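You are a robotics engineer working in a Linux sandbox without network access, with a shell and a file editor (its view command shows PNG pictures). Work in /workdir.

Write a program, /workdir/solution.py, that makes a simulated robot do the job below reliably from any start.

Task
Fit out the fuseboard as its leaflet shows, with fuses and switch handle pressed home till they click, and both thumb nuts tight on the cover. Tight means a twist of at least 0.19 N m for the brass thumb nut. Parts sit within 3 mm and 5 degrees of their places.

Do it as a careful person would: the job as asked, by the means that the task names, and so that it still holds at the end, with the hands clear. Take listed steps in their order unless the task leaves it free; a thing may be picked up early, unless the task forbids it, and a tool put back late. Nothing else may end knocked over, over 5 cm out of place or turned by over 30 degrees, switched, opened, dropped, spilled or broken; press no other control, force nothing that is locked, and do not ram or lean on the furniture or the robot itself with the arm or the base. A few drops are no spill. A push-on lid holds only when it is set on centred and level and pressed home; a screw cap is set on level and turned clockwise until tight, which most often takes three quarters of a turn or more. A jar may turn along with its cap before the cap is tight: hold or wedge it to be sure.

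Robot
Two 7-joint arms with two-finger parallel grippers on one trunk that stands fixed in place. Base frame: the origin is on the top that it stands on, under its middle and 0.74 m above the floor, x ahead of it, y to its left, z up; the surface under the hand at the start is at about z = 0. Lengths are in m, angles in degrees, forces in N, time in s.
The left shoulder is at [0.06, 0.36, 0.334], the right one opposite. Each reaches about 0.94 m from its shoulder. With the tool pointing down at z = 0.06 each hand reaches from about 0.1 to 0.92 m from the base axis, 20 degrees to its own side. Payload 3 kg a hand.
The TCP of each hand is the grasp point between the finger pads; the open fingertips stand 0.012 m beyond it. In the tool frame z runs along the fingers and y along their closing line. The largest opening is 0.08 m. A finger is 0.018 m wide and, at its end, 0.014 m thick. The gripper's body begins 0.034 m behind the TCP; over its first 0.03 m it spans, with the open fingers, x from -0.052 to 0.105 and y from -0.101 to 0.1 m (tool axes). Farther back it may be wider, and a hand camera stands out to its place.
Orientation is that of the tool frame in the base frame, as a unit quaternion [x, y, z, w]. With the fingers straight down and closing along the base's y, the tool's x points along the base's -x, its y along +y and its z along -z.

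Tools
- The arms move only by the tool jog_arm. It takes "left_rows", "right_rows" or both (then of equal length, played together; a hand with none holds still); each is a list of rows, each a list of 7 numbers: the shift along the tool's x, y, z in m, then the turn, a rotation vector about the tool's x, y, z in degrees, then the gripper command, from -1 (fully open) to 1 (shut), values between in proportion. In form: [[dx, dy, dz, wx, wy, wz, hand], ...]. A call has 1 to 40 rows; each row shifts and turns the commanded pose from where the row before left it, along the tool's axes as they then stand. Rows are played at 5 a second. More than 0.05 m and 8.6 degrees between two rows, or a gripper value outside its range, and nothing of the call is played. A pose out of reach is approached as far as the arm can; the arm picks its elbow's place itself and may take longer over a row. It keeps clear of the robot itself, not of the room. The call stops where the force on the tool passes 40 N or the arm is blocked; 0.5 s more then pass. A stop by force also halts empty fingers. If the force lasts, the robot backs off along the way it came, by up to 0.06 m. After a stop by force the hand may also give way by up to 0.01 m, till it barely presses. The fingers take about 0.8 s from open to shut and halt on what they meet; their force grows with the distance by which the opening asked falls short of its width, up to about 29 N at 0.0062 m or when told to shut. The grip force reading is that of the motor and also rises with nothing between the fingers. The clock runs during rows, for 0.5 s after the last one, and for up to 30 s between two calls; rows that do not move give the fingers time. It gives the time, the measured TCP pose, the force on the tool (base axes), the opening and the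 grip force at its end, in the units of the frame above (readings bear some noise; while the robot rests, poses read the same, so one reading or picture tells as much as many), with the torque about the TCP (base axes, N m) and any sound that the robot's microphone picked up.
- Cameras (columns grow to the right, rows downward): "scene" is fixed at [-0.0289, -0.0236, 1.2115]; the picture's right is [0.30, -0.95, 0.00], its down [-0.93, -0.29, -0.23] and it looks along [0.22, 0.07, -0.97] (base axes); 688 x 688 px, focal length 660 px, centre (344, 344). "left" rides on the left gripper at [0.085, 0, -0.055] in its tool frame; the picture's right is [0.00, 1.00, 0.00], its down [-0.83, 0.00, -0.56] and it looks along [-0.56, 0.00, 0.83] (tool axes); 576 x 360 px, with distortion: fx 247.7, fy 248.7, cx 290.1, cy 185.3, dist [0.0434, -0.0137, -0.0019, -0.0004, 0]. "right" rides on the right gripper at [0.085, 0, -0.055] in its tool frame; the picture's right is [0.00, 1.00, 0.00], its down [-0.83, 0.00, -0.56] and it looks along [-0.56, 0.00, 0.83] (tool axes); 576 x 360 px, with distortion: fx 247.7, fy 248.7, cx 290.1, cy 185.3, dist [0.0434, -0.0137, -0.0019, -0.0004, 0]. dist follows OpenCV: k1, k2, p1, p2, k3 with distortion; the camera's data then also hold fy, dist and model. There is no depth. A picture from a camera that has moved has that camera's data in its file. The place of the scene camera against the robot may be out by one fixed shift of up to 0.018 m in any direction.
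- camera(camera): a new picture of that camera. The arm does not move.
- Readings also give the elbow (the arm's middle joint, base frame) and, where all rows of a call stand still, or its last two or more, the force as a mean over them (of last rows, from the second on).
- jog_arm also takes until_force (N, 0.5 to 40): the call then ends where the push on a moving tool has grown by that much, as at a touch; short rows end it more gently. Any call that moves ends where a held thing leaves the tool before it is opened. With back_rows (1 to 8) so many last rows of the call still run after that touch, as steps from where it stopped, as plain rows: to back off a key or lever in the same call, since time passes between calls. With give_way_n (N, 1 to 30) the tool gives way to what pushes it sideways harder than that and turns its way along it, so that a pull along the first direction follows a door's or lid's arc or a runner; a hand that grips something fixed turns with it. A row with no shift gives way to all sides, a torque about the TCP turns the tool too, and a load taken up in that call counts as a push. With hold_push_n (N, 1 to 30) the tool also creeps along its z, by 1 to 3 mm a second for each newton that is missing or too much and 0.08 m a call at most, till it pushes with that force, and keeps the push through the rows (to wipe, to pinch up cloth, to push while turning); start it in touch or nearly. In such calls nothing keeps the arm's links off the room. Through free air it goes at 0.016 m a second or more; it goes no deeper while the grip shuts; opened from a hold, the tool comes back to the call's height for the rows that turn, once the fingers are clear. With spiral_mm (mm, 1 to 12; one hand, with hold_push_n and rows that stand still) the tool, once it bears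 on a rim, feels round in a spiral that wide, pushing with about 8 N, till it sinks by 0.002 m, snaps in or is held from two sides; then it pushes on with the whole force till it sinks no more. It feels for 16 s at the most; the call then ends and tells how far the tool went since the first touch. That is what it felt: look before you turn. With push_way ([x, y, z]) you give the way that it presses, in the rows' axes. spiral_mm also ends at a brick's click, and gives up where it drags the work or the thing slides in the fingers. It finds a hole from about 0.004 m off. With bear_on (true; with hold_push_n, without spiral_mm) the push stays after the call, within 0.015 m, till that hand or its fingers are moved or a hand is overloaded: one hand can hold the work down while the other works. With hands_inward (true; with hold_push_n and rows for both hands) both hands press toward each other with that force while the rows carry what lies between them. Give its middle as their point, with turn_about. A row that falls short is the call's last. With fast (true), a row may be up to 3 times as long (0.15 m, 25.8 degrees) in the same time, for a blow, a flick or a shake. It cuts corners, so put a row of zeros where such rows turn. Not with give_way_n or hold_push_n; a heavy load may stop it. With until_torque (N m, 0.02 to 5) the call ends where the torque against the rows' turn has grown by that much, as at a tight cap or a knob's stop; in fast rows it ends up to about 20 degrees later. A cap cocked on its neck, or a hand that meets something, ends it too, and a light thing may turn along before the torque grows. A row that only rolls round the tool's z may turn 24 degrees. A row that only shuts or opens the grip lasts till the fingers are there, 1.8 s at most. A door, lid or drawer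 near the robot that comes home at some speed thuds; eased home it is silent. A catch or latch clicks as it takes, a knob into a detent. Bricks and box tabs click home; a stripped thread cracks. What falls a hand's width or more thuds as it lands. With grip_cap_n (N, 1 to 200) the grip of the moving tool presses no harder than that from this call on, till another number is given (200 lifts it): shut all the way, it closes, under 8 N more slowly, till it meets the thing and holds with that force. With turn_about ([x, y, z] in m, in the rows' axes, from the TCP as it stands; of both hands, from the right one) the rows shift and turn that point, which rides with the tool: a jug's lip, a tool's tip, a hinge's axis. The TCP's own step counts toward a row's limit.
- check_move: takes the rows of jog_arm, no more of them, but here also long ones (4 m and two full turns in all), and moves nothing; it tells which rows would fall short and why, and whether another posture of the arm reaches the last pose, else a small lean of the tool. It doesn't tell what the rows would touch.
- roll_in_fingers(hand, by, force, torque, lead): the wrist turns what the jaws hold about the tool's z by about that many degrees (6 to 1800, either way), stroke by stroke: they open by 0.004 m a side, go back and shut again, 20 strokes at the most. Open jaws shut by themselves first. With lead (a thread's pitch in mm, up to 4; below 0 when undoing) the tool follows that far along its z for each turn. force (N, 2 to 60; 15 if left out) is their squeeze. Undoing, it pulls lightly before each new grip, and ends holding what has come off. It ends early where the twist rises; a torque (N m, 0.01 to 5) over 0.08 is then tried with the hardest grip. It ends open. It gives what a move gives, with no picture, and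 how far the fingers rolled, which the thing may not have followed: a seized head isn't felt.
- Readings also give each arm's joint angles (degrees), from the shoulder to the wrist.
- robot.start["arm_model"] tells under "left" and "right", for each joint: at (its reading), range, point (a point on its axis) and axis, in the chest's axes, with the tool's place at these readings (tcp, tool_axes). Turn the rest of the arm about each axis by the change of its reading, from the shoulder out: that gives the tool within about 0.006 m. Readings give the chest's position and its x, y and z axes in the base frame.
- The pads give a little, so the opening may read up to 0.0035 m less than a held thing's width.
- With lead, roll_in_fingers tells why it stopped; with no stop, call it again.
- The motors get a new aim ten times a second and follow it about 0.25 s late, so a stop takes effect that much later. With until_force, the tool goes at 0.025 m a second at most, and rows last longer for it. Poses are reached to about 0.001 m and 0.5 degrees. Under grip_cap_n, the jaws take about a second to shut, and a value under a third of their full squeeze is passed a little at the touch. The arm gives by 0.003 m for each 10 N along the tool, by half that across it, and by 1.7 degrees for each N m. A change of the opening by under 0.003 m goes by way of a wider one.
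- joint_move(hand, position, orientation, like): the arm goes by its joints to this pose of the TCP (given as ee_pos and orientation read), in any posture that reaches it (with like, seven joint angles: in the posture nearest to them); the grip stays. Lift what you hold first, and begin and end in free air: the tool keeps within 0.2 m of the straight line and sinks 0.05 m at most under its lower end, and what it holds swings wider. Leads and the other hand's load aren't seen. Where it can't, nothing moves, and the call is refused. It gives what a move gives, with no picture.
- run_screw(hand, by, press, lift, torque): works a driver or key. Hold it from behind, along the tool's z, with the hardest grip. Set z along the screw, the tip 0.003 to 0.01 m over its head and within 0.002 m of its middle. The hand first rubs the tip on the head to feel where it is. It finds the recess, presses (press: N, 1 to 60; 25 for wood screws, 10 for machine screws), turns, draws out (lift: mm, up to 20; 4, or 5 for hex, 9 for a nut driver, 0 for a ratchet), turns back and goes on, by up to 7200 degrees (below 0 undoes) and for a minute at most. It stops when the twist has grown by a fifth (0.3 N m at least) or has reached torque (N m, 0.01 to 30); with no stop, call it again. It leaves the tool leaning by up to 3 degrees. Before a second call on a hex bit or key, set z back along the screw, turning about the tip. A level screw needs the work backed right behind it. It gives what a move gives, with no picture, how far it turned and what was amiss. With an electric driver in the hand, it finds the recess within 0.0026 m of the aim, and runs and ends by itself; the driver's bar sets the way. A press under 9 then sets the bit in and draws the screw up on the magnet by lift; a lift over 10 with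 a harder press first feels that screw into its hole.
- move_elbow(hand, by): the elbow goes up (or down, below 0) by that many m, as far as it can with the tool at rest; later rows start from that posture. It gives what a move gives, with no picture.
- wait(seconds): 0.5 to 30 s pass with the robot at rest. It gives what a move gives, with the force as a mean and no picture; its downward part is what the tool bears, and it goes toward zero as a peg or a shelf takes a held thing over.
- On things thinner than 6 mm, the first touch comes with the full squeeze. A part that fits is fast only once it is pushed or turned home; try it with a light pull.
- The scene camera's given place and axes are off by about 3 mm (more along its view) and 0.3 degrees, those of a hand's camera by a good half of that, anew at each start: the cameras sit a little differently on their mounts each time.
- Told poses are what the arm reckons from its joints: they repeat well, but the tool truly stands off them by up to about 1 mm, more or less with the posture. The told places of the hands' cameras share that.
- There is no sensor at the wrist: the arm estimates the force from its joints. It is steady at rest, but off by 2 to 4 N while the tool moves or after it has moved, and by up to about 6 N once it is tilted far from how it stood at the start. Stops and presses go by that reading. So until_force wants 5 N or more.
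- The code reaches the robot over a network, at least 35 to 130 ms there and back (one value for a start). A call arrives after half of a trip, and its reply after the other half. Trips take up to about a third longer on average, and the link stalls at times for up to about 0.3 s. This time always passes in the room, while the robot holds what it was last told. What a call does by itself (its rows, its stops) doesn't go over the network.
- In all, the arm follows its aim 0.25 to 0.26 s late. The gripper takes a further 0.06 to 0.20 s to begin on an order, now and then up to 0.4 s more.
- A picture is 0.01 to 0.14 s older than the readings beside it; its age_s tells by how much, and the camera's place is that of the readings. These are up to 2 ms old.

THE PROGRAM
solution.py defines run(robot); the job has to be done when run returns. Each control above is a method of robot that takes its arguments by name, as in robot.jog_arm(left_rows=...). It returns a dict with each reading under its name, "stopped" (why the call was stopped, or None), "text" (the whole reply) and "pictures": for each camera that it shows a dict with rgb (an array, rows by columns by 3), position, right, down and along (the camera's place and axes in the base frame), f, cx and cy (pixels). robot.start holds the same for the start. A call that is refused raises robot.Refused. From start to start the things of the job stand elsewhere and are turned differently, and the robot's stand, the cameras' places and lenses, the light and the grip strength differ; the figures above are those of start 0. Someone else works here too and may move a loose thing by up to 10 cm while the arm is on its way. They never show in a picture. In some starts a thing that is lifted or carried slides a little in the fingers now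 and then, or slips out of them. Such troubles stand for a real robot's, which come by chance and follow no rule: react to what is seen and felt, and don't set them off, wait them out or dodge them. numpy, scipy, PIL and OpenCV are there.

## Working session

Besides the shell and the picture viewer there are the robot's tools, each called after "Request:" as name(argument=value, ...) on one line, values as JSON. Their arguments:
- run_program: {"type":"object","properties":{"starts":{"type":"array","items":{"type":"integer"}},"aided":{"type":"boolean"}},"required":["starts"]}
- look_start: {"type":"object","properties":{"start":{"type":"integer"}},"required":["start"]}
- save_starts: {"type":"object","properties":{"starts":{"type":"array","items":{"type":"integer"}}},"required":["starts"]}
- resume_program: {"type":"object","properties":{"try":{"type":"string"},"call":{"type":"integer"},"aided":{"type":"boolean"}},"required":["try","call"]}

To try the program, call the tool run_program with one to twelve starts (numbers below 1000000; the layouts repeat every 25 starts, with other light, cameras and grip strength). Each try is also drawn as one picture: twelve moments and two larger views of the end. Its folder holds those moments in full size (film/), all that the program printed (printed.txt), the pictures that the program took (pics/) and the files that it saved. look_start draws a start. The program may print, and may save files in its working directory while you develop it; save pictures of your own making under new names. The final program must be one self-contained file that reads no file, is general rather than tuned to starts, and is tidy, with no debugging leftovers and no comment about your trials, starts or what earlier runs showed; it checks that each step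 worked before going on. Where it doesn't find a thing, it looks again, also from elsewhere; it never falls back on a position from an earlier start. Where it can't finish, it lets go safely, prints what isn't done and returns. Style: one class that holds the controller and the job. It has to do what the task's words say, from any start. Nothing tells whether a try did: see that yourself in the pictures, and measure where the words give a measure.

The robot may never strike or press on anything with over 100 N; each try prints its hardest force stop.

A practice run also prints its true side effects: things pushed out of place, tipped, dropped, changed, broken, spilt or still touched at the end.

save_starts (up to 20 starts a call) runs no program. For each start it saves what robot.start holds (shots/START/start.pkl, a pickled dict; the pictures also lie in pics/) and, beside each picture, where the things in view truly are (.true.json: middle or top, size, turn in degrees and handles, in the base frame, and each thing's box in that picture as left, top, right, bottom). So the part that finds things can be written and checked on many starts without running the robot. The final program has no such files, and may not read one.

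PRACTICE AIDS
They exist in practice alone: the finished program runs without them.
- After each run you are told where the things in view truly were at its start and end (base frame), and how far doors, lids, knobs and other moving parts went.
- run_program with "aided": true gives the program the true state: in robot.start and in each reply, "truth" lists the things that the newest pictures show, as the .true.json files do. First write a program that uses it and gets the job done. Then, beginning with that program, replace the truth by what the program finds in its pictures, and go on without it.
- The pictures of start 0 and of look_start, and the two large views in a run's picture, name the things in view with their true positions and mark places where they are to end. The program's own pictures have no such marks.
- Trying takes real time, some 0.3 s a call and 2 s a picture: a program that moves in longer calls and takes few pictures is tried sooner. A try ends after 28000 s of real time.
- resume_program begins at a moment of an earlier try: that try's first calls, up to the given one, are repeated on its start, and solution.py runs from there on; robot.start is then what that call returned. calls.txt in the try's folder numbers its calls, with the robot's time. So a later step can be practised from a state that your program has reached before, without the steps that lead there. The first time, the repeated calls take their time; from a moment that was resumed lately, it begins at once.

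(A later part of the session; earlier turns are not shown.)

```bash
cd /workdir; cat src/a_head.py src/b_shapes.py
```

```text
"""Fits out the fuseboard: shields, fuse carriers, switch handle, cover and thumb nuts.

The hand cameras find every thing by fitting its known shape to the edges in their pictures. Grasps and
paths are planned against boxes that stand for the things and the robot. Each part is measured in the
fingers, against the board in the same picture, just before it is seated.
Lengths are in metres, except in the tables of shapes, which are in millimetres.
"""
from itertools import product
from types import SimpleNamespace

import cv2
import numpy as np
from scipy.spatial import ConvexHull
from scipy.spatial.transform import Rotation

MM = 0.001
HANDS = ("left", "right")


# ---------------------------------------------------------------- frames

def frame(rotation=np.eye(3), position=(0, 0, 0)):
    """A 4 x 4 pose, or a stack of them."""
    shape = np.broadcast_shapes(np.shape(rotation)[:-2], np.shape(position)[:-1])
    pose = np.zeros(shape + (4, 4))
    pose[..., :3, :3], pose[..., :3, 3], pose[..., 3, 3] = rotation, position, 1
    return pose


def shift(x=0.0, y=0.0, z=0.0):
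    return frame(position=np.stack(np.broadcast_arrays(x, y, z), -1))


def turn(axis, degrees):
    vector = np.radians(degrees)[..., None] * np.eye(3)["xyz".index(axis)]
    return frame(Rotation.from_rotvec(vector).as_matrix())


def twist(six):
    """The pose for a shift and a rotation vector."""
    return frame(Rotation.from_rotvec(six[3:]).as_matrix(), six[:3])


def inverse(pose):
    back = np.swapaxes(pose[..., :3, :3], -1, -2)
    return frame(back, -(back @ pose[..., :3, 3:])[..., 0])


def apply(pose, points):
    return points @ np.swapaxes(pose[..., :3, :3], -1, -2) + pose[..., None, :3, 3]


def unit(vectors):
    return vectors / np.maximum(np.linalg.norm(vectors, axis=-1, keepdims=True), 1e-12)


def apart(a, b):
    return np.linalg.norm(a[..., :3, 3] - b[..., :3, 3], axis=-1)


def angle(a, b):
    trace = (a[..., :3, :3] * b[..., :3, :3]).sum((-1, -2))
    return np.degrees(np.arccos(np.clip((trace - 1) / 2, -1, 1)))


def lean(pose):
    """How far the pose's z axis is from upright, in degrees."""
    return np.degrees(np.arccos(np.clip(pose[..., 2, 2], -1, 1)))


def heading(pose):
    return np.degrees(np.arctan2(pose[..., 1, 0], pose[..., 0, 0]))


def pointing_down(position, yaw, pitch=0.0):
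    """A tool pose; a positive pitch raises the camera's side of the hand."""
    return frame(position=position) @ turn("z", yaw) @ turn("y", 180.0 + np.asarray(pitch))


def between(a, b, fractions):
    """Poses on the straight way from one pose to another."""
    swing = Rotation.from_matrix(b[:3, :3] @ a[:3, :3].T).as_rotvec() * fractions[:, None]
    return frame(Rotation.from_rotvec(swing).as_matrix() @ a[:3, :3], a[:3, 3] + fractions[:, None] * (b - a)[:3, 3])


def raised(pose, height):
    return shift(z=height) @ pose


def jog_rows(poses, step, command):
    """Rows that lead through the poses in straight lines, and the pose at which they end.

    The robot takes rows to 0.1 mm, so each row makes up for what the rounding of the others has left over.
    """
    rows, reached = [], poses[0]
    for a, b in zip(poses, poses[1:]):
        count = int(max(apart(a, b) / step, angle(a, b) / 8)) + 1
        for pose in between(a, b, np.arange(1, count + 1) / count):
            move = inverse(reached) @ pose
            offset, swing = move[:3, 3].round(4), Rotation.from_matrix(move[:3, :3]).as_rotvec(degrees=True).round(1)
            rows.append([*offset.tolist(), *swing.tolist(), command])
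            reached = reached @ twist(np.append(offset, np.radians(swing)))
    return rows, reached


# ---------------------------------------------------------------- collision boxes

def box(x, y, z, radius=0.0, pose=np.eye(4)):
    """A box over three ranges in mm, grown by a radius: its pose (4 rows) and its sizes (last row)."""
    ranges = np.array([x, y, z], float) * MM
    sizes = np.append(abs(ranges[:, 1] - ranges[:, 0]) / 2, radius * MM)
    return np.vstack([pose @ shift(*ranges.mean(1)), sizes])


def capsule(start, end, radius):
    along = unit(end - start)
    across = unit(np.cross(along, [0.31, 0.59, 0.17]))
    pose = frame(np.column_stack([across, np.cross(along, across), along]), start)
    return box((0, 0), (0, 0), (0, np.linalg.norm(end - start) / MM), radius, pose)


def moved(pose, boxes):
    """The boxes carried by a pose, or by each of a stack of poses."""
    poses = pose[..., None, :, :] @ boxes[..., :4, :]
    return np.concatenate([poses, np.broadcast_to(boxes[..., 4:, :], poses.shape[:-2] + (1, 4))], -2)


def grown(boxes, by):
    """The boxes with a larger radius, or a smaller one as far as they have any."""
    boxes = boxes.copy()
    boxes[..., 4, 3] = np.maximum(boxes[..., 4, 3] + by, 0)
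    return boxes


def box_gaps(a, b):
    """A tight lower bound on the distance within each pair of boxes, from their separating axes."""
    between = inverse(a[:, :4]) @ b[:, :4]
    axes, offset, size_a, size_b = between[:, :3, :3], between[:, :3, 3], a[:, 4, :3], b[:, 4, :3]
    span = abs(axes)
    faces_a = abs(offset) - size_a - np.einsum("nij,nj->ni", span, size_b)
    faces_b = abs(np.einsum("nij,ni->nj", axes, offset)) - size_b - np.einsum("nij,ni->nj", span, size_a)
    one, two = [1, 2, 0], [2, 0, 1]
    edges = (abs(offset[:, two, None] * axes[:, one] - offset[:, one, None] * axes[:, two])
             - size_a[:, one, None] * span[:, two] - size_a[:, two, None] * span[:, one]
             - size_b[:, None, one] * span[:, :, two] - size_b[:, None, two] * span[:, :, one])
    sine = np.sqrt(np.maximum(1 - axes ** 2, 1e-9))
    gaps = np.where(sine > 0.05, edges / sine, -1).max((1, 2))
    for faces in (faces_a, faces_b):
        gaps = np.maximum(gaps, np.linalg.norm(np.maximum(faces, 0), axis=1) + np.minimum(faces.max(1), 0))
    return gaps - a[:, 4, 3] - b[:, 4, 3]


def clearance(movers, obstacles, enough=0.03):
    """For each set of boxes in a stack, its least distance from the obstacles, capped at enough."""
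    flat = movers.reshape(-1, 5, 4)
    outside = abs(apply(inverse(obstacles[:, :4]), flat[:, :3, 3])) - obstacles[:, None, 4, :3]
    rough = np.linalg.norm(np.maximum(outside, 0), axis=2) - obstacles[:, 4, 3:]
    fixed, moving = np.nonzero(rough < np.linalg.norm(flat[:, 4, :3], axis=1) + flat[:, 4, 3] + enough)
    least = np.full(len(flat), float(enough))
    np.minimum.at(least, moving, box_gaps(flat[moving], obstacles[fixed]))
    return least.reshape(movers.shape[:-2]).min(-1)


CAMERA_MOUNT = shift(0.085, 0, -0.055) @ turn("y", -34.17) @ turn("z", 90.0)
NOTHING = np.zeros((0, 5, 4))
TABLE = np.array([box((-2000, 2000), (-2000, 2000), (-500, 0))])
MAST = np.array([box((0, 0), (0, 0), (-50, 40), 53), box((-120, 78), (-29, 29), (84, 108)),
                 capsule(np.array([0, 0, 0.1]), np.array([-0.21, 0, 1.0]), 20)])


def aim_camera(point, distance, yaw, pitch):
    """The tool pose whose camera looks at a point; at a pitch of 34 degrees it looks straight down."""
    pose = pointing_down((0, 0, 0), yaw, pitch)
    return shift(*(point - (pose @ CAMERA_MOUNT @ shift(z=distance))[:3, 3])) @ pose


def hand_boxes(opening):
    """The hand in the tool frame; the first two boxes are the fingertips."""
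    inner = opening / MM / 2
    tips = [box((-9, 9), (side * inner, side * (inner + 14)), (-6, 12)) for side in (1, -1)]
    fingers = [box((-10.5, 10.5), (side * inner, side * (inner + 27)), (-34, -6)) for side in (1, -1)]
    return np.array(tips + fingers + [
        box((-17, 17), (-96, 96), (-60, -39), 5), box((-22, 22), (-93, 93), (-100, -55), 9),
        box((-52, -27), (-16, 16), (-90, -44)), box((20, 90), (-8, 8), (-105, -62)),
        box((-14, 14), (-13, 13), (-26, 0), pose=CAMERA_MOUNT),
        box((0, 0), (0, 0), (-250, -140), 48), box((-45, 30), (-62, 62), (-130, -125), 20)])


# ---------------------------------------------------------------- arm kinematics

REST_POSTURE = np.radians([0, -25, 0, 140, 0, 65, -45])
# The robot refuses to come nearer than this to its fixed parts, and about half as near to the other arm.
KEEP_OFF = 0.03


def arm_chain(model, chest):
    """The joints of an arm, and capsules for its links with the joint that carries each."""
    point, axis = np.array(model["point"]) + chest, unit(np.array(model["axis"]))
    skew = np.cross(np.eye(3), axis[:, None])
    forearm = axis[4] * np.sign(axis[4] @ (point[4] - point[3]))
    foot = point[0] * [1, 1, 0]
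    links = [(0, capsule(foot, point[0], 60)),
             (0, capsule(point[1] - 0.07 * axis[1], point[1] + 0.07 * axis[1], 62)),
             (1, capsule(point[1], point[2], 62)),
             (2, capsule(point[3] - 0.06 * axis[3], point[3] + 0.06 * axis[3], 62)),
             (4, capsule(point[4] - 0.36 * forearm, point[4] - 0.2 * forearm, 60)),
             (4, capsule(point[4] - 0.2 * forearm + 0.04 * axis[5], point[4] + 0.075 * axis[5], 48)),
             (4, capsule(point[4] - 0.005 * axis[5], point[4] + 0.075 * axis[5], 52))]
    base = [box((0, 0), (0, 0), (-50, 100), 72, shift(*foot)),
            box((-140, -20), (-80, 80), (0, 20), 14, shift(*foot)), box((-70, 0), (0, 0), (0, 45), 70, shift(*foot))]
    return SimpleNamespace(
        point=point, axis=axis, skew=skew, at=np.radians(model["at"]), limits=np.radians(model["range"]),
        tool=frame(Rotation.from_matrix(np.transpose(model["tool_axes"])).as_matrix(), model["tcp"] + chest),
        carriers=[joint for joint, _ in links], links=np.array([link for _, link in links]), base=np.array(base))


def joint_motions(arm, postures):
    """How each link has moved from where the arm's model has it."""
    change = (postures - arm.at)[..., None, None]
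    rotation = np.eye(3) + np.sin(change) * arm.skew + (1 - np.cos(change)) * (arm.skew @ arm.skew)
    motions = frame(rotation, arm.point - (rotation @ arm.point[..., None])[..., 0])
    for joint in range(1, 7):
        motions[:, joint] = motions[:, joint - 1] @ motions[:, joint]
    return motions


def tool_poses(arm, postures):
    return joint_motions(arm, postures)[:, 6] @ arm.tool


def link_boxes(arm, postures):
    return moved(joint_motions(arm, postures)[:, arm.carriers], arm.links[:, None])[:, :, 0]


def solve_postures(arm, targets, seeds, rounds=30):
    """Damped least squares from each seed to its target; gives the postures and which of them got there."""
    postures = seeds.copy()
    for _ in range(rounds):
        motions = joint_motions(arm, postures)
        tools = motions[:, 6] @ arm.tool
        points = apply(motions, arm.point[:, None])[:, :, 0]
        axes = (motions[..., :3, :3] @ arm.axis[..., None])[..., 0]
        swing = targets[..., :3, :3] @ tools[:, :3, :3].transpose(0, 2, 1)
        sine = (swing - swing.transpose(0, 2, 1))[:, [2, 0, 1], [1, 2, 0]]
        error = np.hstack([targets[..., :3, 3] - tools[:, :3, 3],
                           0.3 * unit(sine) * np.radians(angle(targets, tools))[:, None]])
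        size = np.linalg.norm(error, axis=1)
        rates = np.concatenate([np.cross(axes, tools[:, None, :3, 3] - points), 0.3 * axes], 2)
        room = np.minimum(postures - arm.limits[:, 0], arm.limits[:, 1] - postures)
        weighted = rates * np.clip(room / 0.3, 0.02, 1)[..., None]
        damping = (2e-6 + 0.05 * size ** 2)[:, None, None] * np.eye(6)
        step = (weighted @ np.linalg.solve(rates.transpose(0, 2, 1) @ weighted + damping, error[..., None]))[..., 0]
        step /= np.maximum(1, abs(step).max(1, keepdims=True) / 0.5)
        postures = np.clip(postures + step, arm.limits[:, 0] + 0.035, arm.limits[:, 1] - 0.035)
    return postures, size < 0.0005


def seed_postures(arm, target):
    """Postures that face the target, with the elbow and the wrist swung various ways."""
    offset = target[:3, 3] - arm.point[0]
    facing = np.arctan2(offset[1], offset[0]) * arm.axis[0, 2]
    seeds = np.radians([[-swing, 5, swing, 150, roll, 30, -45] for swing in (0, -40, 40, -80, 80)
                        for roll in ((0, -130, 130) if abs(swing) < 50 else (0,))])
    seeds[:, 0] += facing
    spins = np.radians(np.arange(-195, 110, 30))
    spun = np.repeat(seeds[:, None], len(spins), 1)
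    spun[..., 6] = spins
    misfit = angle(tool_poses(arm, spun.reshape(-1, 7)), target).reshape(len(seeds), -1)
    return spun[np.arange(len(seeds)), misfit.argmin(1)]


def awkwardness(arm, postures):
    """Grows away from the rest posture, near a joint's end and near a straight wrist."""
    room = np.minimum(postures - arm.limits[:, 0], arm.limits[:, 1] - postures)
    return ((postures - REST_POSTURE) ** 2 @ [0.02, 0.1, 0.3, 0.02, 0.25, 0.05, 0.05]
            + (np.maximum(1 - room / 0.2, 0) ** 2).sum(-1) * 2 + 3 * np.exp(-(postures[..., 5] / 0.25) ** 2))


def own_clearance(arm, postures, hand):
    """How far the hand and the wrist stay from the rest of their own arm, and from the room kept round its base."""
    links = link_boxes(arm, postures)
    outer = np.concatenate([moved(tool_poses(arm, postures), hand), links[:, 5:]], 1)
    pairs = np.array(list(product(range(4, outer.shape[1]), (1, 2))) + [(5, 4), (5, 5), (8, 4), (8, 5)])
    gaps = box_gaps(outer[:, pairs[:, 0]].reshape(-1, 5, 4), links[:, pairs[:, 1]].reshape(-1, 5, 4))
    fixed = np.concatenate([grown(arm.base, KEEP_OFF), grown(arm.links[:1], KEEP_OFF / 2)])
    return np.minimum(gaps.reshape(len(postures), -1).min(1) + 5 * MM, clearance(outer, fixed))


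# ---------------------------------------------------------------- shapes

def rim(half_x, half_y, corner, z, at=(0, 0)):
    """A level rectangle with rounded corners, or a circle, as a ring of points."""
    steps = 1 if corner == 0 else 3 if corner < 3 else 7
    arcs = np.radians(np.arange(4)[:, None] * 90 + np.linspace(0, 90, steps))
    centres = np.array([[1, 1], [-1, 1], [-1, -1], [1, -1]]) * [half_x - corner, half_y - corner] + at
    points = (centres[:, None] + corner * np.stack([np.cos(arcs), np.sin(arcs)], -1)).reshape(-1, 2)
    return np.column_stack([points, np.full(len(points), z)]) * MM


def solid(half_x, half_y, z, at=(0, 0), corner=0.0, bevel=(0.0, 0.0), painted=True, pose=np.eye(4)):
    """An upright block or cylinder, bevelled below and above; painted if it has the thing's own colour."""
    rings = [rim(half_x - inset * size, half_y - inset * size, max(corner - inset * size, 0.1 * (corner > 0)),
                 end + inward * rise * size, at)
             for end, inward, size in zip(z, (1, -1), bevel) for inset, rise in ((0, 1), (0.29, 0.29), (1, 0))]
    bounds = box((at[0] - half_x, at[0] + half_x), (at[1] - half_y, at[1] + half_y), z, pose=pose)
    return SimpleNamespace(points=apply(pose, np.unique(np.vstack(rings).round(8), axis=0)), box=bounds,
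                           painted=painted)


def grips_on(block, turns, boxes, spare):
    """The ways to pinch a block: a frame whose y is the closing line, half sizes in mm, and what juts out there."""
    for turned in turns:
        pose, half = block[:4] @ turned, block[4, abs(turned[:3, :3]).argmax(0)]
        local = moved(inverse(pose), boxes)
        reach = abs(local[:, 1, 3]) + (abs(local[:, 1, :3]) * local[:, 4, :3]).sum(1)
        jutting = (reach > half[1] + 0.2 * MM) & (abs(boxes - block).max((1, 2)) > 0)
        yield SimpleNamespace(pose=pose, half=half / MM, jutting=jutting, spare=spare)


def make_shape(solids, marks=(), step=2.5, rests=(np.eye(4),), spin=180, spare_grips=()):
    """Points along the edges of the solids and round the marks (holes, labels) on their level faces.

    rests are the ways it can lie on a table, and spin is the turn that brings it onto itself when upright.
    It is held by the sides of its first solid; spare_grips are blocks and turns that serve only to shift it.
    """
    edges = []
    for owner, part in enumerate(solids):
        hull = ConvexHull(part.points)
        for face, corner in product(range(len(hull.simplices)), range(3)):
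            other = hull.neighbors[face, corner]
            normals = hull.equations[[face, other], :3]
            if other > face and normals[0] @ normals[1] < 0.9995:
                ends = part.points[np.delete(hull.simplices[face], corner)]
                edges.append((ends, normals, normals.sum(0), owner, part.painted, False))
    for ring, facing in marks:
        for ends in zip(ring, np.roll(ring, 1, 0)):
            edges.append((np.array(ends), [[0, 0, facing]] * 2, ring.mean(0) - np.mean(ends, 0), -1, True, True))
    samples = []
    for (start, end), *rest in edges:
        length = np.linalg.norm(end - start) / MM
        count = max(1, round(length / step)) * (length > 0.8)
        samples += [(start + (end - start) * (k + 0.5) / count, unit(end - start), length / count * MM, *rest)
                    for k in range(count)]
    points, tangents, lengths, normals, outward, owners, painted, marked = map(np.array, zip(*samples))
    corners, boxes = np.vstack([part.points for part in solids]), np.array([part.box for part in solids])
    grips = list(grips_on(boxes[0], SIDES if spin else turn("z", np.arange(0.0, 360, 15)), boxes, False))
    grips += [grip for block, turns in spare_grips for grip in grips_on(block, turns, boxes, True)]
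    return SimpleNamespace(
        points=points, tangents=tangents, lengths=lengths, normals=normals, outward=outward, owners=owners,
        painted=painted, marked=marked, sharp=marked | ((normals[:, 0] * normals[:, 1]).sum(1) < 0.6),
        boxes=boxes, coloured=np.array([part.painted for part in solids]), corners=corners, spin=spin, grips=grips,
        centre=(corners.min(0) + corners.max(0)) / 2, size=np.ptp(corners, axis=0),
        rests=[shift(z=-apply(rest, corners)[:, 2].min()) @ rest for rest in rests])


WAYS = np.arange(6) * 32.0 - 110
DOTS = np.array([(x - 9.5, -48.1, 59.55) for x in WAYS])
STUDS = (-140.0, 80.0)
ON_SIDE, ON_END, UPSIDE_DOWN = turn("y", 90.0), turn("x", 90.0), turn("y", 180.0)
SIDES, TOP_AND_FOOT = turn("z", np.arange(0.0, 360, 90)), turn("x", np.array([90.0, -90.0]))
SHAPES = {
    "shield": make_shape(
        [solid(13.55, 26.1, (0, 16), corner=2.1)],
        [(rim(7.1, 4.8, 0, z, (0, y)), facing) for y in (-14, 14) for z, facing in ((16, 1), (0, -1))],
        rests=[np.eye(4), ON_SIDE, ON_END], spare_grips=[(box((-13.5, 13.5), (-26, 26), (0, 16)), TOP_AND_FOOT)]),
    "carrier": make_shape(
        [solid(8.9, 20.35, (20, 38.8), corner=1.8, bevel=(0, 1.3)),
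         solid(11.55, 22, (11, 20), corner=1.8, bevel=(1.7, 1.7))]
        + [solid(3.5, 1.2, (0, 11), (0, y), painted=False) for y in (-14, 14)],
        rests=[np.eye(4), turn("y", 97.0), turn("x", 95.0), UPSIDE_DOWN],
        spare_grips=[(box((-11.55, 11.55), (-22, 22), (11, 20)), SIDES),
                     (box((-8.9, 8.9), (-20, 20), (11, 38.8)), TOP_AND_FOOT)]),
    "handle": make_shape(
        [solid(14.2, 8, (0, 23.1), corner=1.0, bevel=(0, 2.0))], [(rim(5.3, 4.15, 0, 0), -1)],
        rests=[np.eye(4), ON_SIDE, ON_END, UPSIDE_DOWN],
        spare_grips=[(box((-14, 14), (-8, 8), (0, 23.1)), TOP_AND_FOOT)]),
    "nut": make_shape(
        [solid(12.4, 12.4, (4, 14), corner=12.4), solid(7, 7, (0, 4), corner=7)],
        [(rim(3.3, 3.3, 3.3, z), facing) for z, facing in ((14, 1), (0, -1))],
        rests=[np.eye(4), ON_SIDE, UPSIDE_DOWN], spin=0),
    "cover": make_shape(
        [solid(30, 6, (50, 65)), solid(122.2, 30.5, (0, 50), painted=False)], step=5),
    "board": make_shape(
        [solid(180, 75, (0, 23), bevel=(0, 3)), solid(165, 52.6, (23, 58.5), (0, -2.4), bevel=(0, 4.5)),
         solid(21.3, 25.5, (58.5, 71), (130.2, 0.7)), solid(4, 3, (71, 80.8), (130, 0))]
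        + [solid(r, r, z, (x, 0), corner=r) for x in STUDS for r, z in ((5.7, (58.5, 106.4)), (3, (106.4, 119)))]
        + [solid(6.43, 4.18, (58.5, 70.8), (x, y)) for x in WAYS for y in (-14, 14)],
        [(rim(96.15, 10.1, 0, 59.55, (-30, -43.5)), 1), (rim(23.2, 5.75, 0, 59.55, (130.1, -42)), 1)]
        + [(rim(4.4, 4.4, 4.4, z, (x, y)), 1) for x, y, z in DOTS], step=4),
    "rest": make_shape([solid(125, 30, (0, 8))] + [solid(125, half, (8, 19), (0, y))
                                                   for half, y in ((6.2, -23.8), (10.4, 0), (6.2, 23.8))], step=6),
    "leaflet": make_shape([solid(210, 2, (0, 297), (0, 2), pose=shift(y=-0.0965) @ turn("x", -27.0)),
                           solid(210, 2, (0, 271), (0, -2), pose=shift(y=0.0965) @ turn("x", 12.5)),
                           solid(209, 66, (0, 70), (0, 12)), solid(209, 38, (70, 150), (0, 22))], step=10)}

# Large things seen from above, as patches: paint, height, x range, y range, weight.
PATCHES = {
    "board": [("brown", 58, (-160, 160), (-30, 48), 1), ("white", 59, (-124, 64), (-51, -36), 1),
              ("white", 59, (110, 150), (-46, -38), 0.3), ("white", 59, (-160, 160), (-28, 48), -0.7),
              ("brown", 23, (-180, 180), (-75, 75), 2), ("brown", 23, (-215, 215), (-110, 110), -2)],
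    "cover": [("smoky", 50, (-120, 120), (-28, 28), 3), ("smoky", 50, (-145, 145), (-55, 55), -3),
              ("brown", 65, (-28, 28), (-5, 5), 0.8), ("brown", 65, (-120, 120), (-28, 28), -0.8)],
    "rest": [("wood", 19, (-122, 122), (-29, 29), 1.5), ("wood", 19, (-122, 122), (-7, 7), 0.8),
             ("wood", 19, (-122, 122), (-17, -11), -0.4), ("wood", 19, (-122, 122), (11, 17), -0.4),
             ("table", 0, (-160, 160), (-70, 70), 2), ("table", 0, (-125, 125), (-30, 30), -1)],
    "leaflet": [("paper", 10, (-205, 205), (-96, -86), 0.7), ("paper", 75, (-205, 205), (-65, -50), 0.7),
                ("brown", 135, (-110, 205), (-36, -20), 1), ("table", 0, (-205, 205), (-125, -101), 1)]
    + [("table", 0, xs, (-100, -60), 0.4) for xs in ((-250, -215), (215, 250))]}

# Hue and its half width in degrees, saturation and brightness, all with the table as neutral grey of 1.
PAINTS = {
    "red": (1, 9, (0.42, 2), (0.4, 9)), "orange": (18, 8, (0.52, 2), (0.55, 9)),
    "yellow": (44, 9, (0.48, 2), (0.55, 9)), "brass": (42, 16, (0.3, 2), (0.3, 9)),
    "green": (137, 35, (0.22, 2), (0.25, 9)), "blue": (220, 30, (0.28, 2), (0.3, 9)),
    "white": (0, 360, (-1, 0.22), (1.25, 9)), "brown": (12, 18, (0.12, 0.62), (0.1, 0.8)),
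    "smoky": (36, 16, (0.12, 0.38), (0.5, 1.25)), "wood": (30, 7, (0.32, 0.6), (0.9, 9)),
    "paper": (25, 35, (0.055, 0.25), (0.7, 9)), "table": (0, 360, (-1, 0.07), (0.5, 9))}
LEVELS = {"board": (23, 58.5, 71), "rest": (8, 19), "cover": (50,)}
GOOD_MATCH, SURE_MATCH = 0.42, 0.58
LEAST_SWEEP = {"board": 1.2, "cover": 1.1, "rest": 1.9, "leaflet": 2.4}
```

```bash
cd /workdir; sed -n 1,400p src/e_class.py
```

```text
# ---------------------------------------------------------------- the job

# Where each part's foot sits on the board, how far above that it may first touch (mm), and whether it clicks.
SEATS = {"shield": (58.5, 13, False), "carrier": (63.7, 11, True), "handle": (70.5, 10.5, True),
         "cover": (58.5, 61, False), "nut": (114.3, 5, False)}
# Spots on the left half of the table to look down on, and for each new search a set of its own.
SURVEYS = [[(0.14, 0.66), (0.38, 0.52), (0.44, 0.2), (0.2, 0.08)],
           [(0.0, 0.62), (0.35, 0.76), (0.58, 0.55), (0.33, 0.34), (0.55, 0.12), (0.1, 0.12), (0.3, 0.0)]]
UNSEEN = np.array([box((-100, 900), (-1200, 1200), (0, 270))])
HOVER_HEIGHT = 0.185
PITCHES = sorted({0.0, *np.outer([1, -1], [10, 20, 28, 33, 40, 48, 52, 56]).ravel()}, key=abs)
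# A nut: its foot's height on the board once it bears on the cover, the height of the TCP and the opening
# while it is turned, the degrees that run it down with some to spare, and the twist to be felt at the end.
NUT_DOWN, NUT_GRIP, NUT_OPENING, NUT_TURNS, NUT_TWIST = 0.1085, 0.1245, 0.034, 2350, 0.21


class Fitter:
    """Drives the two arms and does the job."""

    def __init__(self, robot):
        self.robot, self.readings, self.sounds = robot, robot.start, []
        chest = np.array(robot.start["chest position"])
        self.arms = {hand: arm_chain(robot.start["arm_model"][hand], chest) for hand in HANDS}
        self.mounts = {hand: SimpleNamespace(shifts=[], error=np.eye(4), table=np.full(3, 135.0)) for hand in HANDS}
        self.aims = {hand: self.tool(hand) for hand in HANDS}
        self.openings = dict.fromkeys(HANDS, 0.08)
        self.loads = dict.fromkeys(HANDS)
        self.parked = {hand: self.parking(hand) for hand in HANDS}
        self.things, self.to_do, self.unseen, self.table = [], [], UNSEEN, None
        self.unreachable, self.memo = [], {}
        self.board, self.cover = self.add("board"), self.add("cover", "brown")
        self.add("rest")
        self.add("leaflet")

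    def add(self, kind, paint=None):
        self.things.append(SimpleNamespace(kind=kind, paint=paint, shape=SHAPES[kind], pose=None, seat=None,
                                           hold=None, surface=None, score=0.0))
        return self.things[-1]

    def known(self, *left_out):
        return [thing for thing in self.things if thing.pose is not None and not any(thing is o for o in left_out)]

    # ---- the robot's state

    def note(self, reply):
        self.readings = reply
        if reply.get("heard"):
            self.sounds.append(str(reply["heard"]))
        return not reply["stopped"]

    def tool(self, hand):
        rotation = Rotation.from_quat(self.readings[hand + "_orientation"]).as_matrix()
        return frame(rotation, self.readings[hand + "_ee_pos"])

    def posture(self, hand):
        return np.radians(self.readings[hand + "_joint angles"])

    def width(self, hand):
        return self.readings[hand + "_width"]

    def holding(self, hand):
        return self.loads[hand] is not None and self.width(hand) > 0.006

    def load_boxes(self, hand):
        load = self.loads[hand]
        return NOTHING if load is None else moved(load.hold, load.shape.boxes)

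    def arm_boxes(self, hand, posture):
        arm = self.arms[hand]
        return np.concatenate([link_boxes(arm, posture[None])[0],
                               moved(tool_poses(arm, posture[None])[0], hand_boxes(self.width(hand)))])

    def body_boxes(self):
        return np.concatenate([MAST] + [arm.base for arm in self.arms.values()])

    # ---- short moves

    def command(self, hand):
        return float(np.clip(1 - self.openings[hand] / 0.04, -1, 1))

    def jog(self, hand, rows, end, **options):
        """Plays rows that should bring the tool to an end pose; False where it was stopped or fell short."""
        arrived = all(self.note(self.robot.jog_arm(**{hand + "_rows": rows[first:first + 40]}, **options))
                      for first in range(0, len(rows), 40))
        give = 0.005 + 0.0006 * np.linalg.norm(self.readings[hand + "_wrist_force"])
        arrived = arrived and apart(self.tool(hand), end) < give and angle(self.tool(hand), end) < 6
        self.aims[hand] = end if arrived else self.tool(hand)
        return arrived

    def glide(self, hand, *poses, step=0.03, **options):
        """Moves the tool through the poses in straight lines."""
        return self.jog(hand, *jog_rows([self.aims[hand], *poses], step, self.command(hand)), **options)

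    def roll(self, hand, opening, degrees):
        """Sets the fingers, and then turns the tool about its own axis, clockwise if positive."""
        self.openings[hand], count = opening, int(np.ceil(abs(degrees) / 24))
        rows = [[0] * 5 + [step, self.command(hand)] for step in [0] + [round(degrees / count, 1)] * count]
        return self.jog(hand, rows, self.aims[hand] @ turn("z", rows[-1][5] * count))

    def grip(self, hand, opening):
        self.openings[hand] = min(opening, 0.08)
        self.note(self.robot.jog_arm(**{hand + "_rows": [[0] * 6 + [self.command(hand)]]}))

    def in_reach(self, hand, poses):
        rows, _ = jog_rows([self.aims[hand], *poses], 0.03, self.command(hand))
        return "every row is in reach" in self.robot.check_move(**{hand + "_rows": rows[:40]})["text"]

    # ---- long moves

    def obstacles(self, hand, *left_out, other_parked=True):
        other = HANDS[hand == "left"]
        other_arm = self.arm_boxes(other, self.parked[other] if other_parked else self.posture(other))
        return np.concatenate([boxes_of(self.known(*left_out)), self.unseen, TABLE, grown(other_arm, KEEP_OFF / 2),
                               grown(np.concatenate([MAST, self.arms[other].base]), KEEP_OFF)])

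    def room(self, hand, postures, opening, load, obstacles):
        """How far the arm, the hand and its load stay from everything, for each posture."""
        arm, gripper = self.arms[hand], hand_boxes(opening)
        tools, links = tool_poses(arm, postures), link_boxes(arm, postures)[:, 3:]
        gaps = [clearance(moved(tools, gripper), obstacles), clearance(links, obstacles) - 5 * MM,
                own_clearance(arm, postures, gripper)]
        if len(load):
            bare = np.concatenate([grown(obstacles, -KEEP_OFF / 2), arm.base, arm.links[:1]])
            gaps.append(clearance(moved(tools, load), bare))
        return np.min(gaps, axis=0)

    def postures_for(self, hand, pose, opening, load, obstacles, margin):
        """The clear postures that reach a pose, the easiest first."""
        arm = self.arms[hand]
        if np.linalg.norm(pose[:3, 3] - arm.point[1]) > 0.95:
            return []
        postures, reached = solve_postures(arm, pose, seed_postures(arm, pose))
        postures = postures[reached & (self.room(hand, postures, opening, load, obstacles) > margin)]
        return list(postures[np.argsort(awkwardness(arm, postures))])

    def rest_posture(self, hand, toward, roll=REST_POSTURE[6]):
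        x, y = np.array(toward[:2]) - self.arms[hand].point[0, :2]
        return np.array([np.arctan2(y, x) * self.arms[hand].axis[0, 2], *REST_POSTURE[1:6], roll])

    def parking(self, hand, point=None):
        """A posture out to the arm's side; given a point, the shoulder's housing is turned out of its way too."""
        posture = self.rest_posture(hand, (0.12, 2 * self.arms[hand].point[0, 1]))
        if point is not None:
            swing = (self.rest_posture(hand, point)[0] - posture[0] + np.pi / 2) % np.pi - np.pi / 2
            shoulder = np.clip(posture[0] + swing, -2.7, 2.7)
            posture[:6] = shoulder, 0, posture[0] - shoulder, np.radians(125), 0, np.radians(55)
        return posture

    def route(self, hand, goal):
        """Postures between which the arm can go straight, by its joints, to the goal; None if there are none."""
        start, arm = self.posture(hand), self.arms[hand]
        setting = self.width(hand), self.load_boxes(hand), self.obstacles(hand, other_parked=False)
        a, b = (self.rest_posture(hand, tool_poses(arm, end[None])[0, :3, 3], end[6]) for end in (start, goal))
        ahead = self.rest_posture(hand, (1, arm.point[0, 1]), (start[6] + goal[6]) / 2)
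        for margin, vias in product((0.018, 0.008), (
                [], [(start + goal) / 3 + (a + b) / 6], [(a + b) / 2], [a], [b], [a, b], [ahead], [a, ahead, b])):
            path = [start, *vias, goal]
            legs = (self.room(hand, np.linspace(p, q, 32), *setting) for p, q in zip(path, path[1:]))
            if all(gaps.min() > min(margin, gaps[0] - 2 * MM, gaps[-1] - 2 * MM) for gaps in legs):
                return path
        return None

    def travel(self, hand, goal):
        """Takes the arm to a posture; False where it found no way, was stopped or lost its load."""
        if self.tool(hand)[2, 3] < HOVER_HEIGHT - 0.02:
            self.glide(hand, raised(self.aims[hand], HOVER_HEIGHT - self.aims[hand][2, 3]), until_force=15)
        path = self.route(hand, goal)
        if path is None:
            return False
        legs = list(zip(path, path[1:]))
        while legs:
            start, end = legs.pop(0)
            tools = tool_poses(self.arms[hand], np.linspace(start, end, 21))
            points = tools[:, :3, 3]
            swerve = np.linalg.norm(points - np.linspace(points[0], points[-1], 21), axis=1).max()
            if swerve > 0.16 or points[:, 2].min() < points[[0, -1], 2].min() - 0.04:
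                legs[:0] = [(start, (start + end) / 2), ((start + end) / 2, end)]
            elif abs(end - start).max() > 0.01:
                try:
                    arrived = self.note(self.robot.joint_move(
                        hand=hand, position=points[-1].tolist(), like=np.degrees(end).tolist(),
                        orientation=Rotation.from_matrix(tools[-1, :3, :3]).as_quat().tolist()))
                except self.robot.Refused:
                    return False
                self.aims[hand] = tools[-1] if arrived else self.tool(hand)
                if not arrived:
                    return False
        return True

    def is_parked(self, hand):
        return abs(self.posture(hand) - self.parked[hand])[:6].max() < 0.25

    def park(self, hand):
        return self.is_parked(hand) or self.travel(hand, self.parked[hand])

    def make_way_for(self, hand):
        other = HANDS[hand == "left"]
        if not (self.park(other) or self.park(hand) and self.park(other)):
            raise RuntimeError(f"the {other} arm can't get out of the way")

    # ---- looking

    def view_from(self, hand, picture):
        other = HANDS[hand == "left"]
        screens = [moved(self.tool(hand), hand_boxes(self.width(hand))[:4]), self.body_boxes(),
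                   self.arm_boxes(hand, self.posture(hand))[:5], self.arm_boxes(other, self.posture(other))]
        return make_view(picture, self.tool(hand), self.mounts[hand], np.concatenate(screens))

    def look(self, hand):
        return self.view_from(hand, self.robot.camera(camera=hand)["pictures"][hand])

    def look_from(self, hand, poses):
        """A list with the view from the first of these tool poses that the hand gets to, or an empty one."""
        self.make_way_for(hand)
        setting = self.width(hand), self.load_boxes(hand), self.obstacles(hand)
        for pose in poses:
            for posture in self.postures_for(hand, pose, *setting, 0.012)[:1]:
                if self.travel(hand, posture):
                    return [self.look(hand)]
        return []

    def look_down(self, hand, spot, distance, swing=0.0):
        x, y = np.array(spot[:2]) - self.arms[hand].point[0, :2]
        facing = np.degrees(np.arctan2(y, x)) + swing
        return self.look_from(hand, [aim_camera((*spot[:2], 0), distance + farther, facing, pitch)
                                     for farther, pitch in ((0, 34), (0, 50), (0.08, 34), (0, 15), (0.1, 0))])

    def look_round(self, spots, swing=0.0):
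        views = []
        for hand, side in zip(HANDS, (1, -1)):
            self.grip(hand, 0.0)
            for x, y in spots:
                views += self.look_down(hand, (x, y * side), 0.42, swing * side)
            views += self.look_from(hand, [aim_camera((0.68, 0.1 * side, 0.1), 0.52, -15 * side, -10)])
        return views

    def look_at_board(self, hand):
        views = []
        for yaw in heading(self.board.pose) + np.array([0, 180]):
            views += self.look_from(hand, [aim_camera(centre_of(self.board), distance, yaw + aside, pitch) for
                                           aside in (0, 45, -45) for distance, pitch in ((0.24, 0), (0.3, 30))])
        return views

    def move_board(self, pose):
        """Takes over a measured pose of the board, as far as it can have moved on the table."""
        self.board.pose = shift(*pose[:2, 3]) @ turn("z", heading(pose))
        for thing in self.things:
            if thing.seat is not None:
                thing.pose = self.board.pose @ thing.seat

    def find_large(self, views, thing):
        """Finds the board, the cover, the rest or the leaflet in pictures taken from high up."""
        score, pose = sweep(views, thing.kind)
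        if score > LEAST_SWEEP[thing.kind]:
            thing.pose = fit_edges(views, thing.shape, pose, [10, 10, 0.01, 0.01, 0.01, 4], NOTHING, (6, 5, 4, 3, 2))
            if thing is self.board:
                self.move_board(thing.pose)

    def calibrate(self, views):
        """Fits the cameras' mounts together with the board and the small parts."""
        things = [thing for thing in self.known() if thing is self.board or thing.kind not in PATCHES]
        bodies = [(thing.shape, thing.pose, [5, 5, 0.01, 0.01, 0.01, 4], boxes_of(self.known(thing, self.cover)))
                  for thing in things]
        for thing, pose in zip(things, fit_together(views, bodies, (5, 4, 3, 3, 2, 2), [1.5, 1.5, 2.5, 0.3, 0.3, 0.3])):
            thing.pose = pose

    def observe(self, views):
        """Checks the loose things that these pictures show against them, and looks for those that are missing."""
        eyes, doubtful = np.array([view.told[:3, 3] for view in views]), []
        for thing in self.known():
            if thing.paint and thing.seat is None:
                screens = boxes_of(self.known(thing, self.cover))
                near = np.linalg.norm(eyes - centre_of(thing), axis=1).min() < (0.33 if len(views) == 1 else 0.7)
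                if near and agreement(views, thing, thing.pose, screens)[1] > (0.15 if thing is self.cover else 0.5):
                    thing.score, thing.pose = settle(views, thing, thing.pose, screens)
                    if thing.score < (0.25 if thing is self.cover else SURE_MATCH):
                        doubtful.append((thing.score, thing, thing.pose))
                        thing.pose = None
        missing = [thing for thing in self.things if thing.pose is None and thing.hold is None]
        find_parts(views, [thing for thing in missing if thing.kind not in PATCHES], self.known(), doubtful)
        for thing in missing:
            if thing.kind in PATCHES and len(views) > 1:
                self.find_large(views, thing)

    def survey(self):
        """Finds everything, calibrates the cameras and reads the board's label; gives the ways' colours."""
        views = [self.view_from(hand, self.robot.start["pictures"][hand]) for hand in HANDS]
        for spots in SURVEYS:
            views += self.look_round(spots)
            self.observe(views)
            if len(self.known()) == len(self.things):
                break
        if self.board.pose is None:
            raise RuntimeError("the fuseboard is nowhere to be seen")
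        self.unseen = UNSEEN.copy()
        self.unseen[0, :4] = raised(UNSEEN[0, :4], -0.2)
        self.calibrate(views)
        for hand in HANDS[::-1]:
            views += self.look_at_board(hand)
        self.calibrate(views)
        order = read_label(views, self.board)
        if order is None:
            raise RuntimeError("the fuseboard's label can't be read")
        for kind, paint in [*product(("shield", "carrier"), order), ("handle", "orange")] + [("nut", "brass")] * 2:
            self.add(kind, paint)
        self.observe(views)
        self.calibrate(views)
        self.table = ConvexHull(np.vstack([apply(thing.pose, thing.shape.corners)[:, :2] for thing in self.known()]))
        self.unseen = NOTHING
        return order

    def search(self, wanted, near, tries):
        """Looks for one of the wanted things: first round the place where it was last, then everywhere."""
        if near is not None and tries < 3:
            hand = HANDS[int(near[1] < 0)]
            self.grip(hand, 0.0)
            self.observe(sum((self.look_down(hand, near, 0.38, swing) for swing in (-50, 50)), []) or [self.look(hand)])
        for spots, swing in zip(SURVEYS * 2, (0, 0, 60, -60)):
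            if any(thing.pose is not None for thing in wanted):
                return
            self.observe(self.look_round(spots, swing))
        if all(thing.pose is None for thing in wanted):
            raise RuntimeError(f"no {wanted[0].paint} {wanted[0].kind} is to be seen")

    # ---- planning

    def hovers(self, low, height):
        """Poses at this height above a low one: straight back or up, else away from the nearer base and tilted."""
        outward = min(((low[:3, 3] - arm.point[0]) * [1, 1, 0] for arm in self.arms.values()), key=np.linalg.norm)
        backward = np.array([0, 0, 1]) - low[:3, 2]
        yield shift(*backward / backward[2] * height) @ low
        yield raised(low, height)
        for aside, (out, tilt) in product((0, 50, -50), ((0.06, 0), (0.12, 0), (0.04, 20), (0.1, 30))):
            way = turn("z", aside)[:3, :3] @ unit(outward)
            tilted = Rotation.from_rotvec(np.cross([0, 0, 1], way) * np.radians(tilt)).as_matrix()
            yield frame(tilted @ low[:3, :3], low[:3, 3] + way * out + [0, 0, height])

    def descent(self, hand, pose, rise, opening, load, obstacles):
        """A way down to a tool pose, straight for the last rise: the hover above it, and what it all costs."""
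        if any(hand == other and apart(pose, missed) < 0.02 and angle(pose, missed) < 7
               for other, missed in self.unreachable):
            return None
        arm, low = self.arms[hand], raised(pose, rise)
        hanging = (pose[2, 3] - moved(pose, load)[:, 2, 3] + load[:, 4, 2]).max(initial=0.012)
        height = max(HOVER_HEIGHT, 0.14 + hanging, low[2, 3] + 0.03) - low[2, 3]

        def follow(posture, start, end, carried):
            postures, reached = solve_postures(arm, between(start, end, np.linspace(0, 1, 7)),
                                               np.tile(posture, (7, 1)), 20)
            smooth = reached.all() and abs(np.diff(postures, axis=0)).max() < 0.4
            gaps = self.room(hand, postures, opening, carried, obstacles) if smooth else np.zeros(1)
            return postures, gaps

        for posture in self.postures_for(hand, pose, opening, NOTHING, obstacles, 2 * MM)[:2]:
            lower, gaps = follow(posture, pose, low, NOTHING)
            for style, hover in enumerate(self.hovers(low, height) if gaps.min() > 2 * MM else ()):
                upper, gaps = follow(lower[-1], low, hover, load)
                if gaps.min() > 2 * MM and gaps[-1] > 0.012:
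                    cost = 0.5 * awkwardness(arm, np.vstack([lower, upper])).max() + 0.1 * min(style, 4)
                    return SimpleNamespace(pose=pose, low=low, hover=hover, posture=upper[-1], cost=cost)
        return None

    def remembered(self, key, pose, work_out):
        """Saves working out the same thing twice within one round of planning."""
        key = (key, *pose[:3].round(4).ravel())
        if key not in self.memo:
            self.memo[key] = work_out()
        return self.memo[key]

    def free_grasps(self, thing, pose, pitch, makeshift, around):
        """The grasps on a thing that leave room for the hand, with the best few tool poses of each."""
        grasps = []
        for grasp in grasps_on(thing.shape, pose, pitch, makeshift):
            tight, roomy = (crowding(clearance(moved(grasp.tools, hand_boxes(grasp.span + gap)), around, 0.01)) + cost
                            for gap, cost in ((0.005, 0.7), (0.011, 0)))
            costs = grasp.costs + np.minimum(tight, roomy) + abs(pitch) / 20
            few = np.argsort(costs)[:min(40, np.isfinite(costs).sum())]
            if len(few):
                grasp.openings = grasp.span + np.where(tight < roomy, 0.005, 0.011)[few]
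                grasp.tools, grasp.holds, grasp.costs = grasp.tools[few], grasp.holds[few], costs[few]
                grasps.append(grasp)
        return grasps

    def plan(self, thing, pose, targets, rise, most_slant, makeshift=False):
        """The cheapest way to take a thing from a pose to one of the targets: hand, grasp and both descents."""
        around = np.concatenate([boxes_of(self.known(thing)), TABLE, grown(self.body_boxes(), KEEP_OFF)])
        obstacles = {hand: self.obstacles(hand, thing) for hand in HANDS}
        best = hopeless = SimpleNamespace(cost=np.inf)

        def way_down(hand, tool, height, opening, hold):
            load = moved(hold, thing.shape.boxes)
            return self.remembered((hand, opening), tool, lambda: self.descent(
                hand, tool, height, opening, load, obstacles[hand])) or hopeless

        for pitch in PITCHES:
            if abs(pitch) / 20 + 0.5 > best.cost:
                break
            options = []
```

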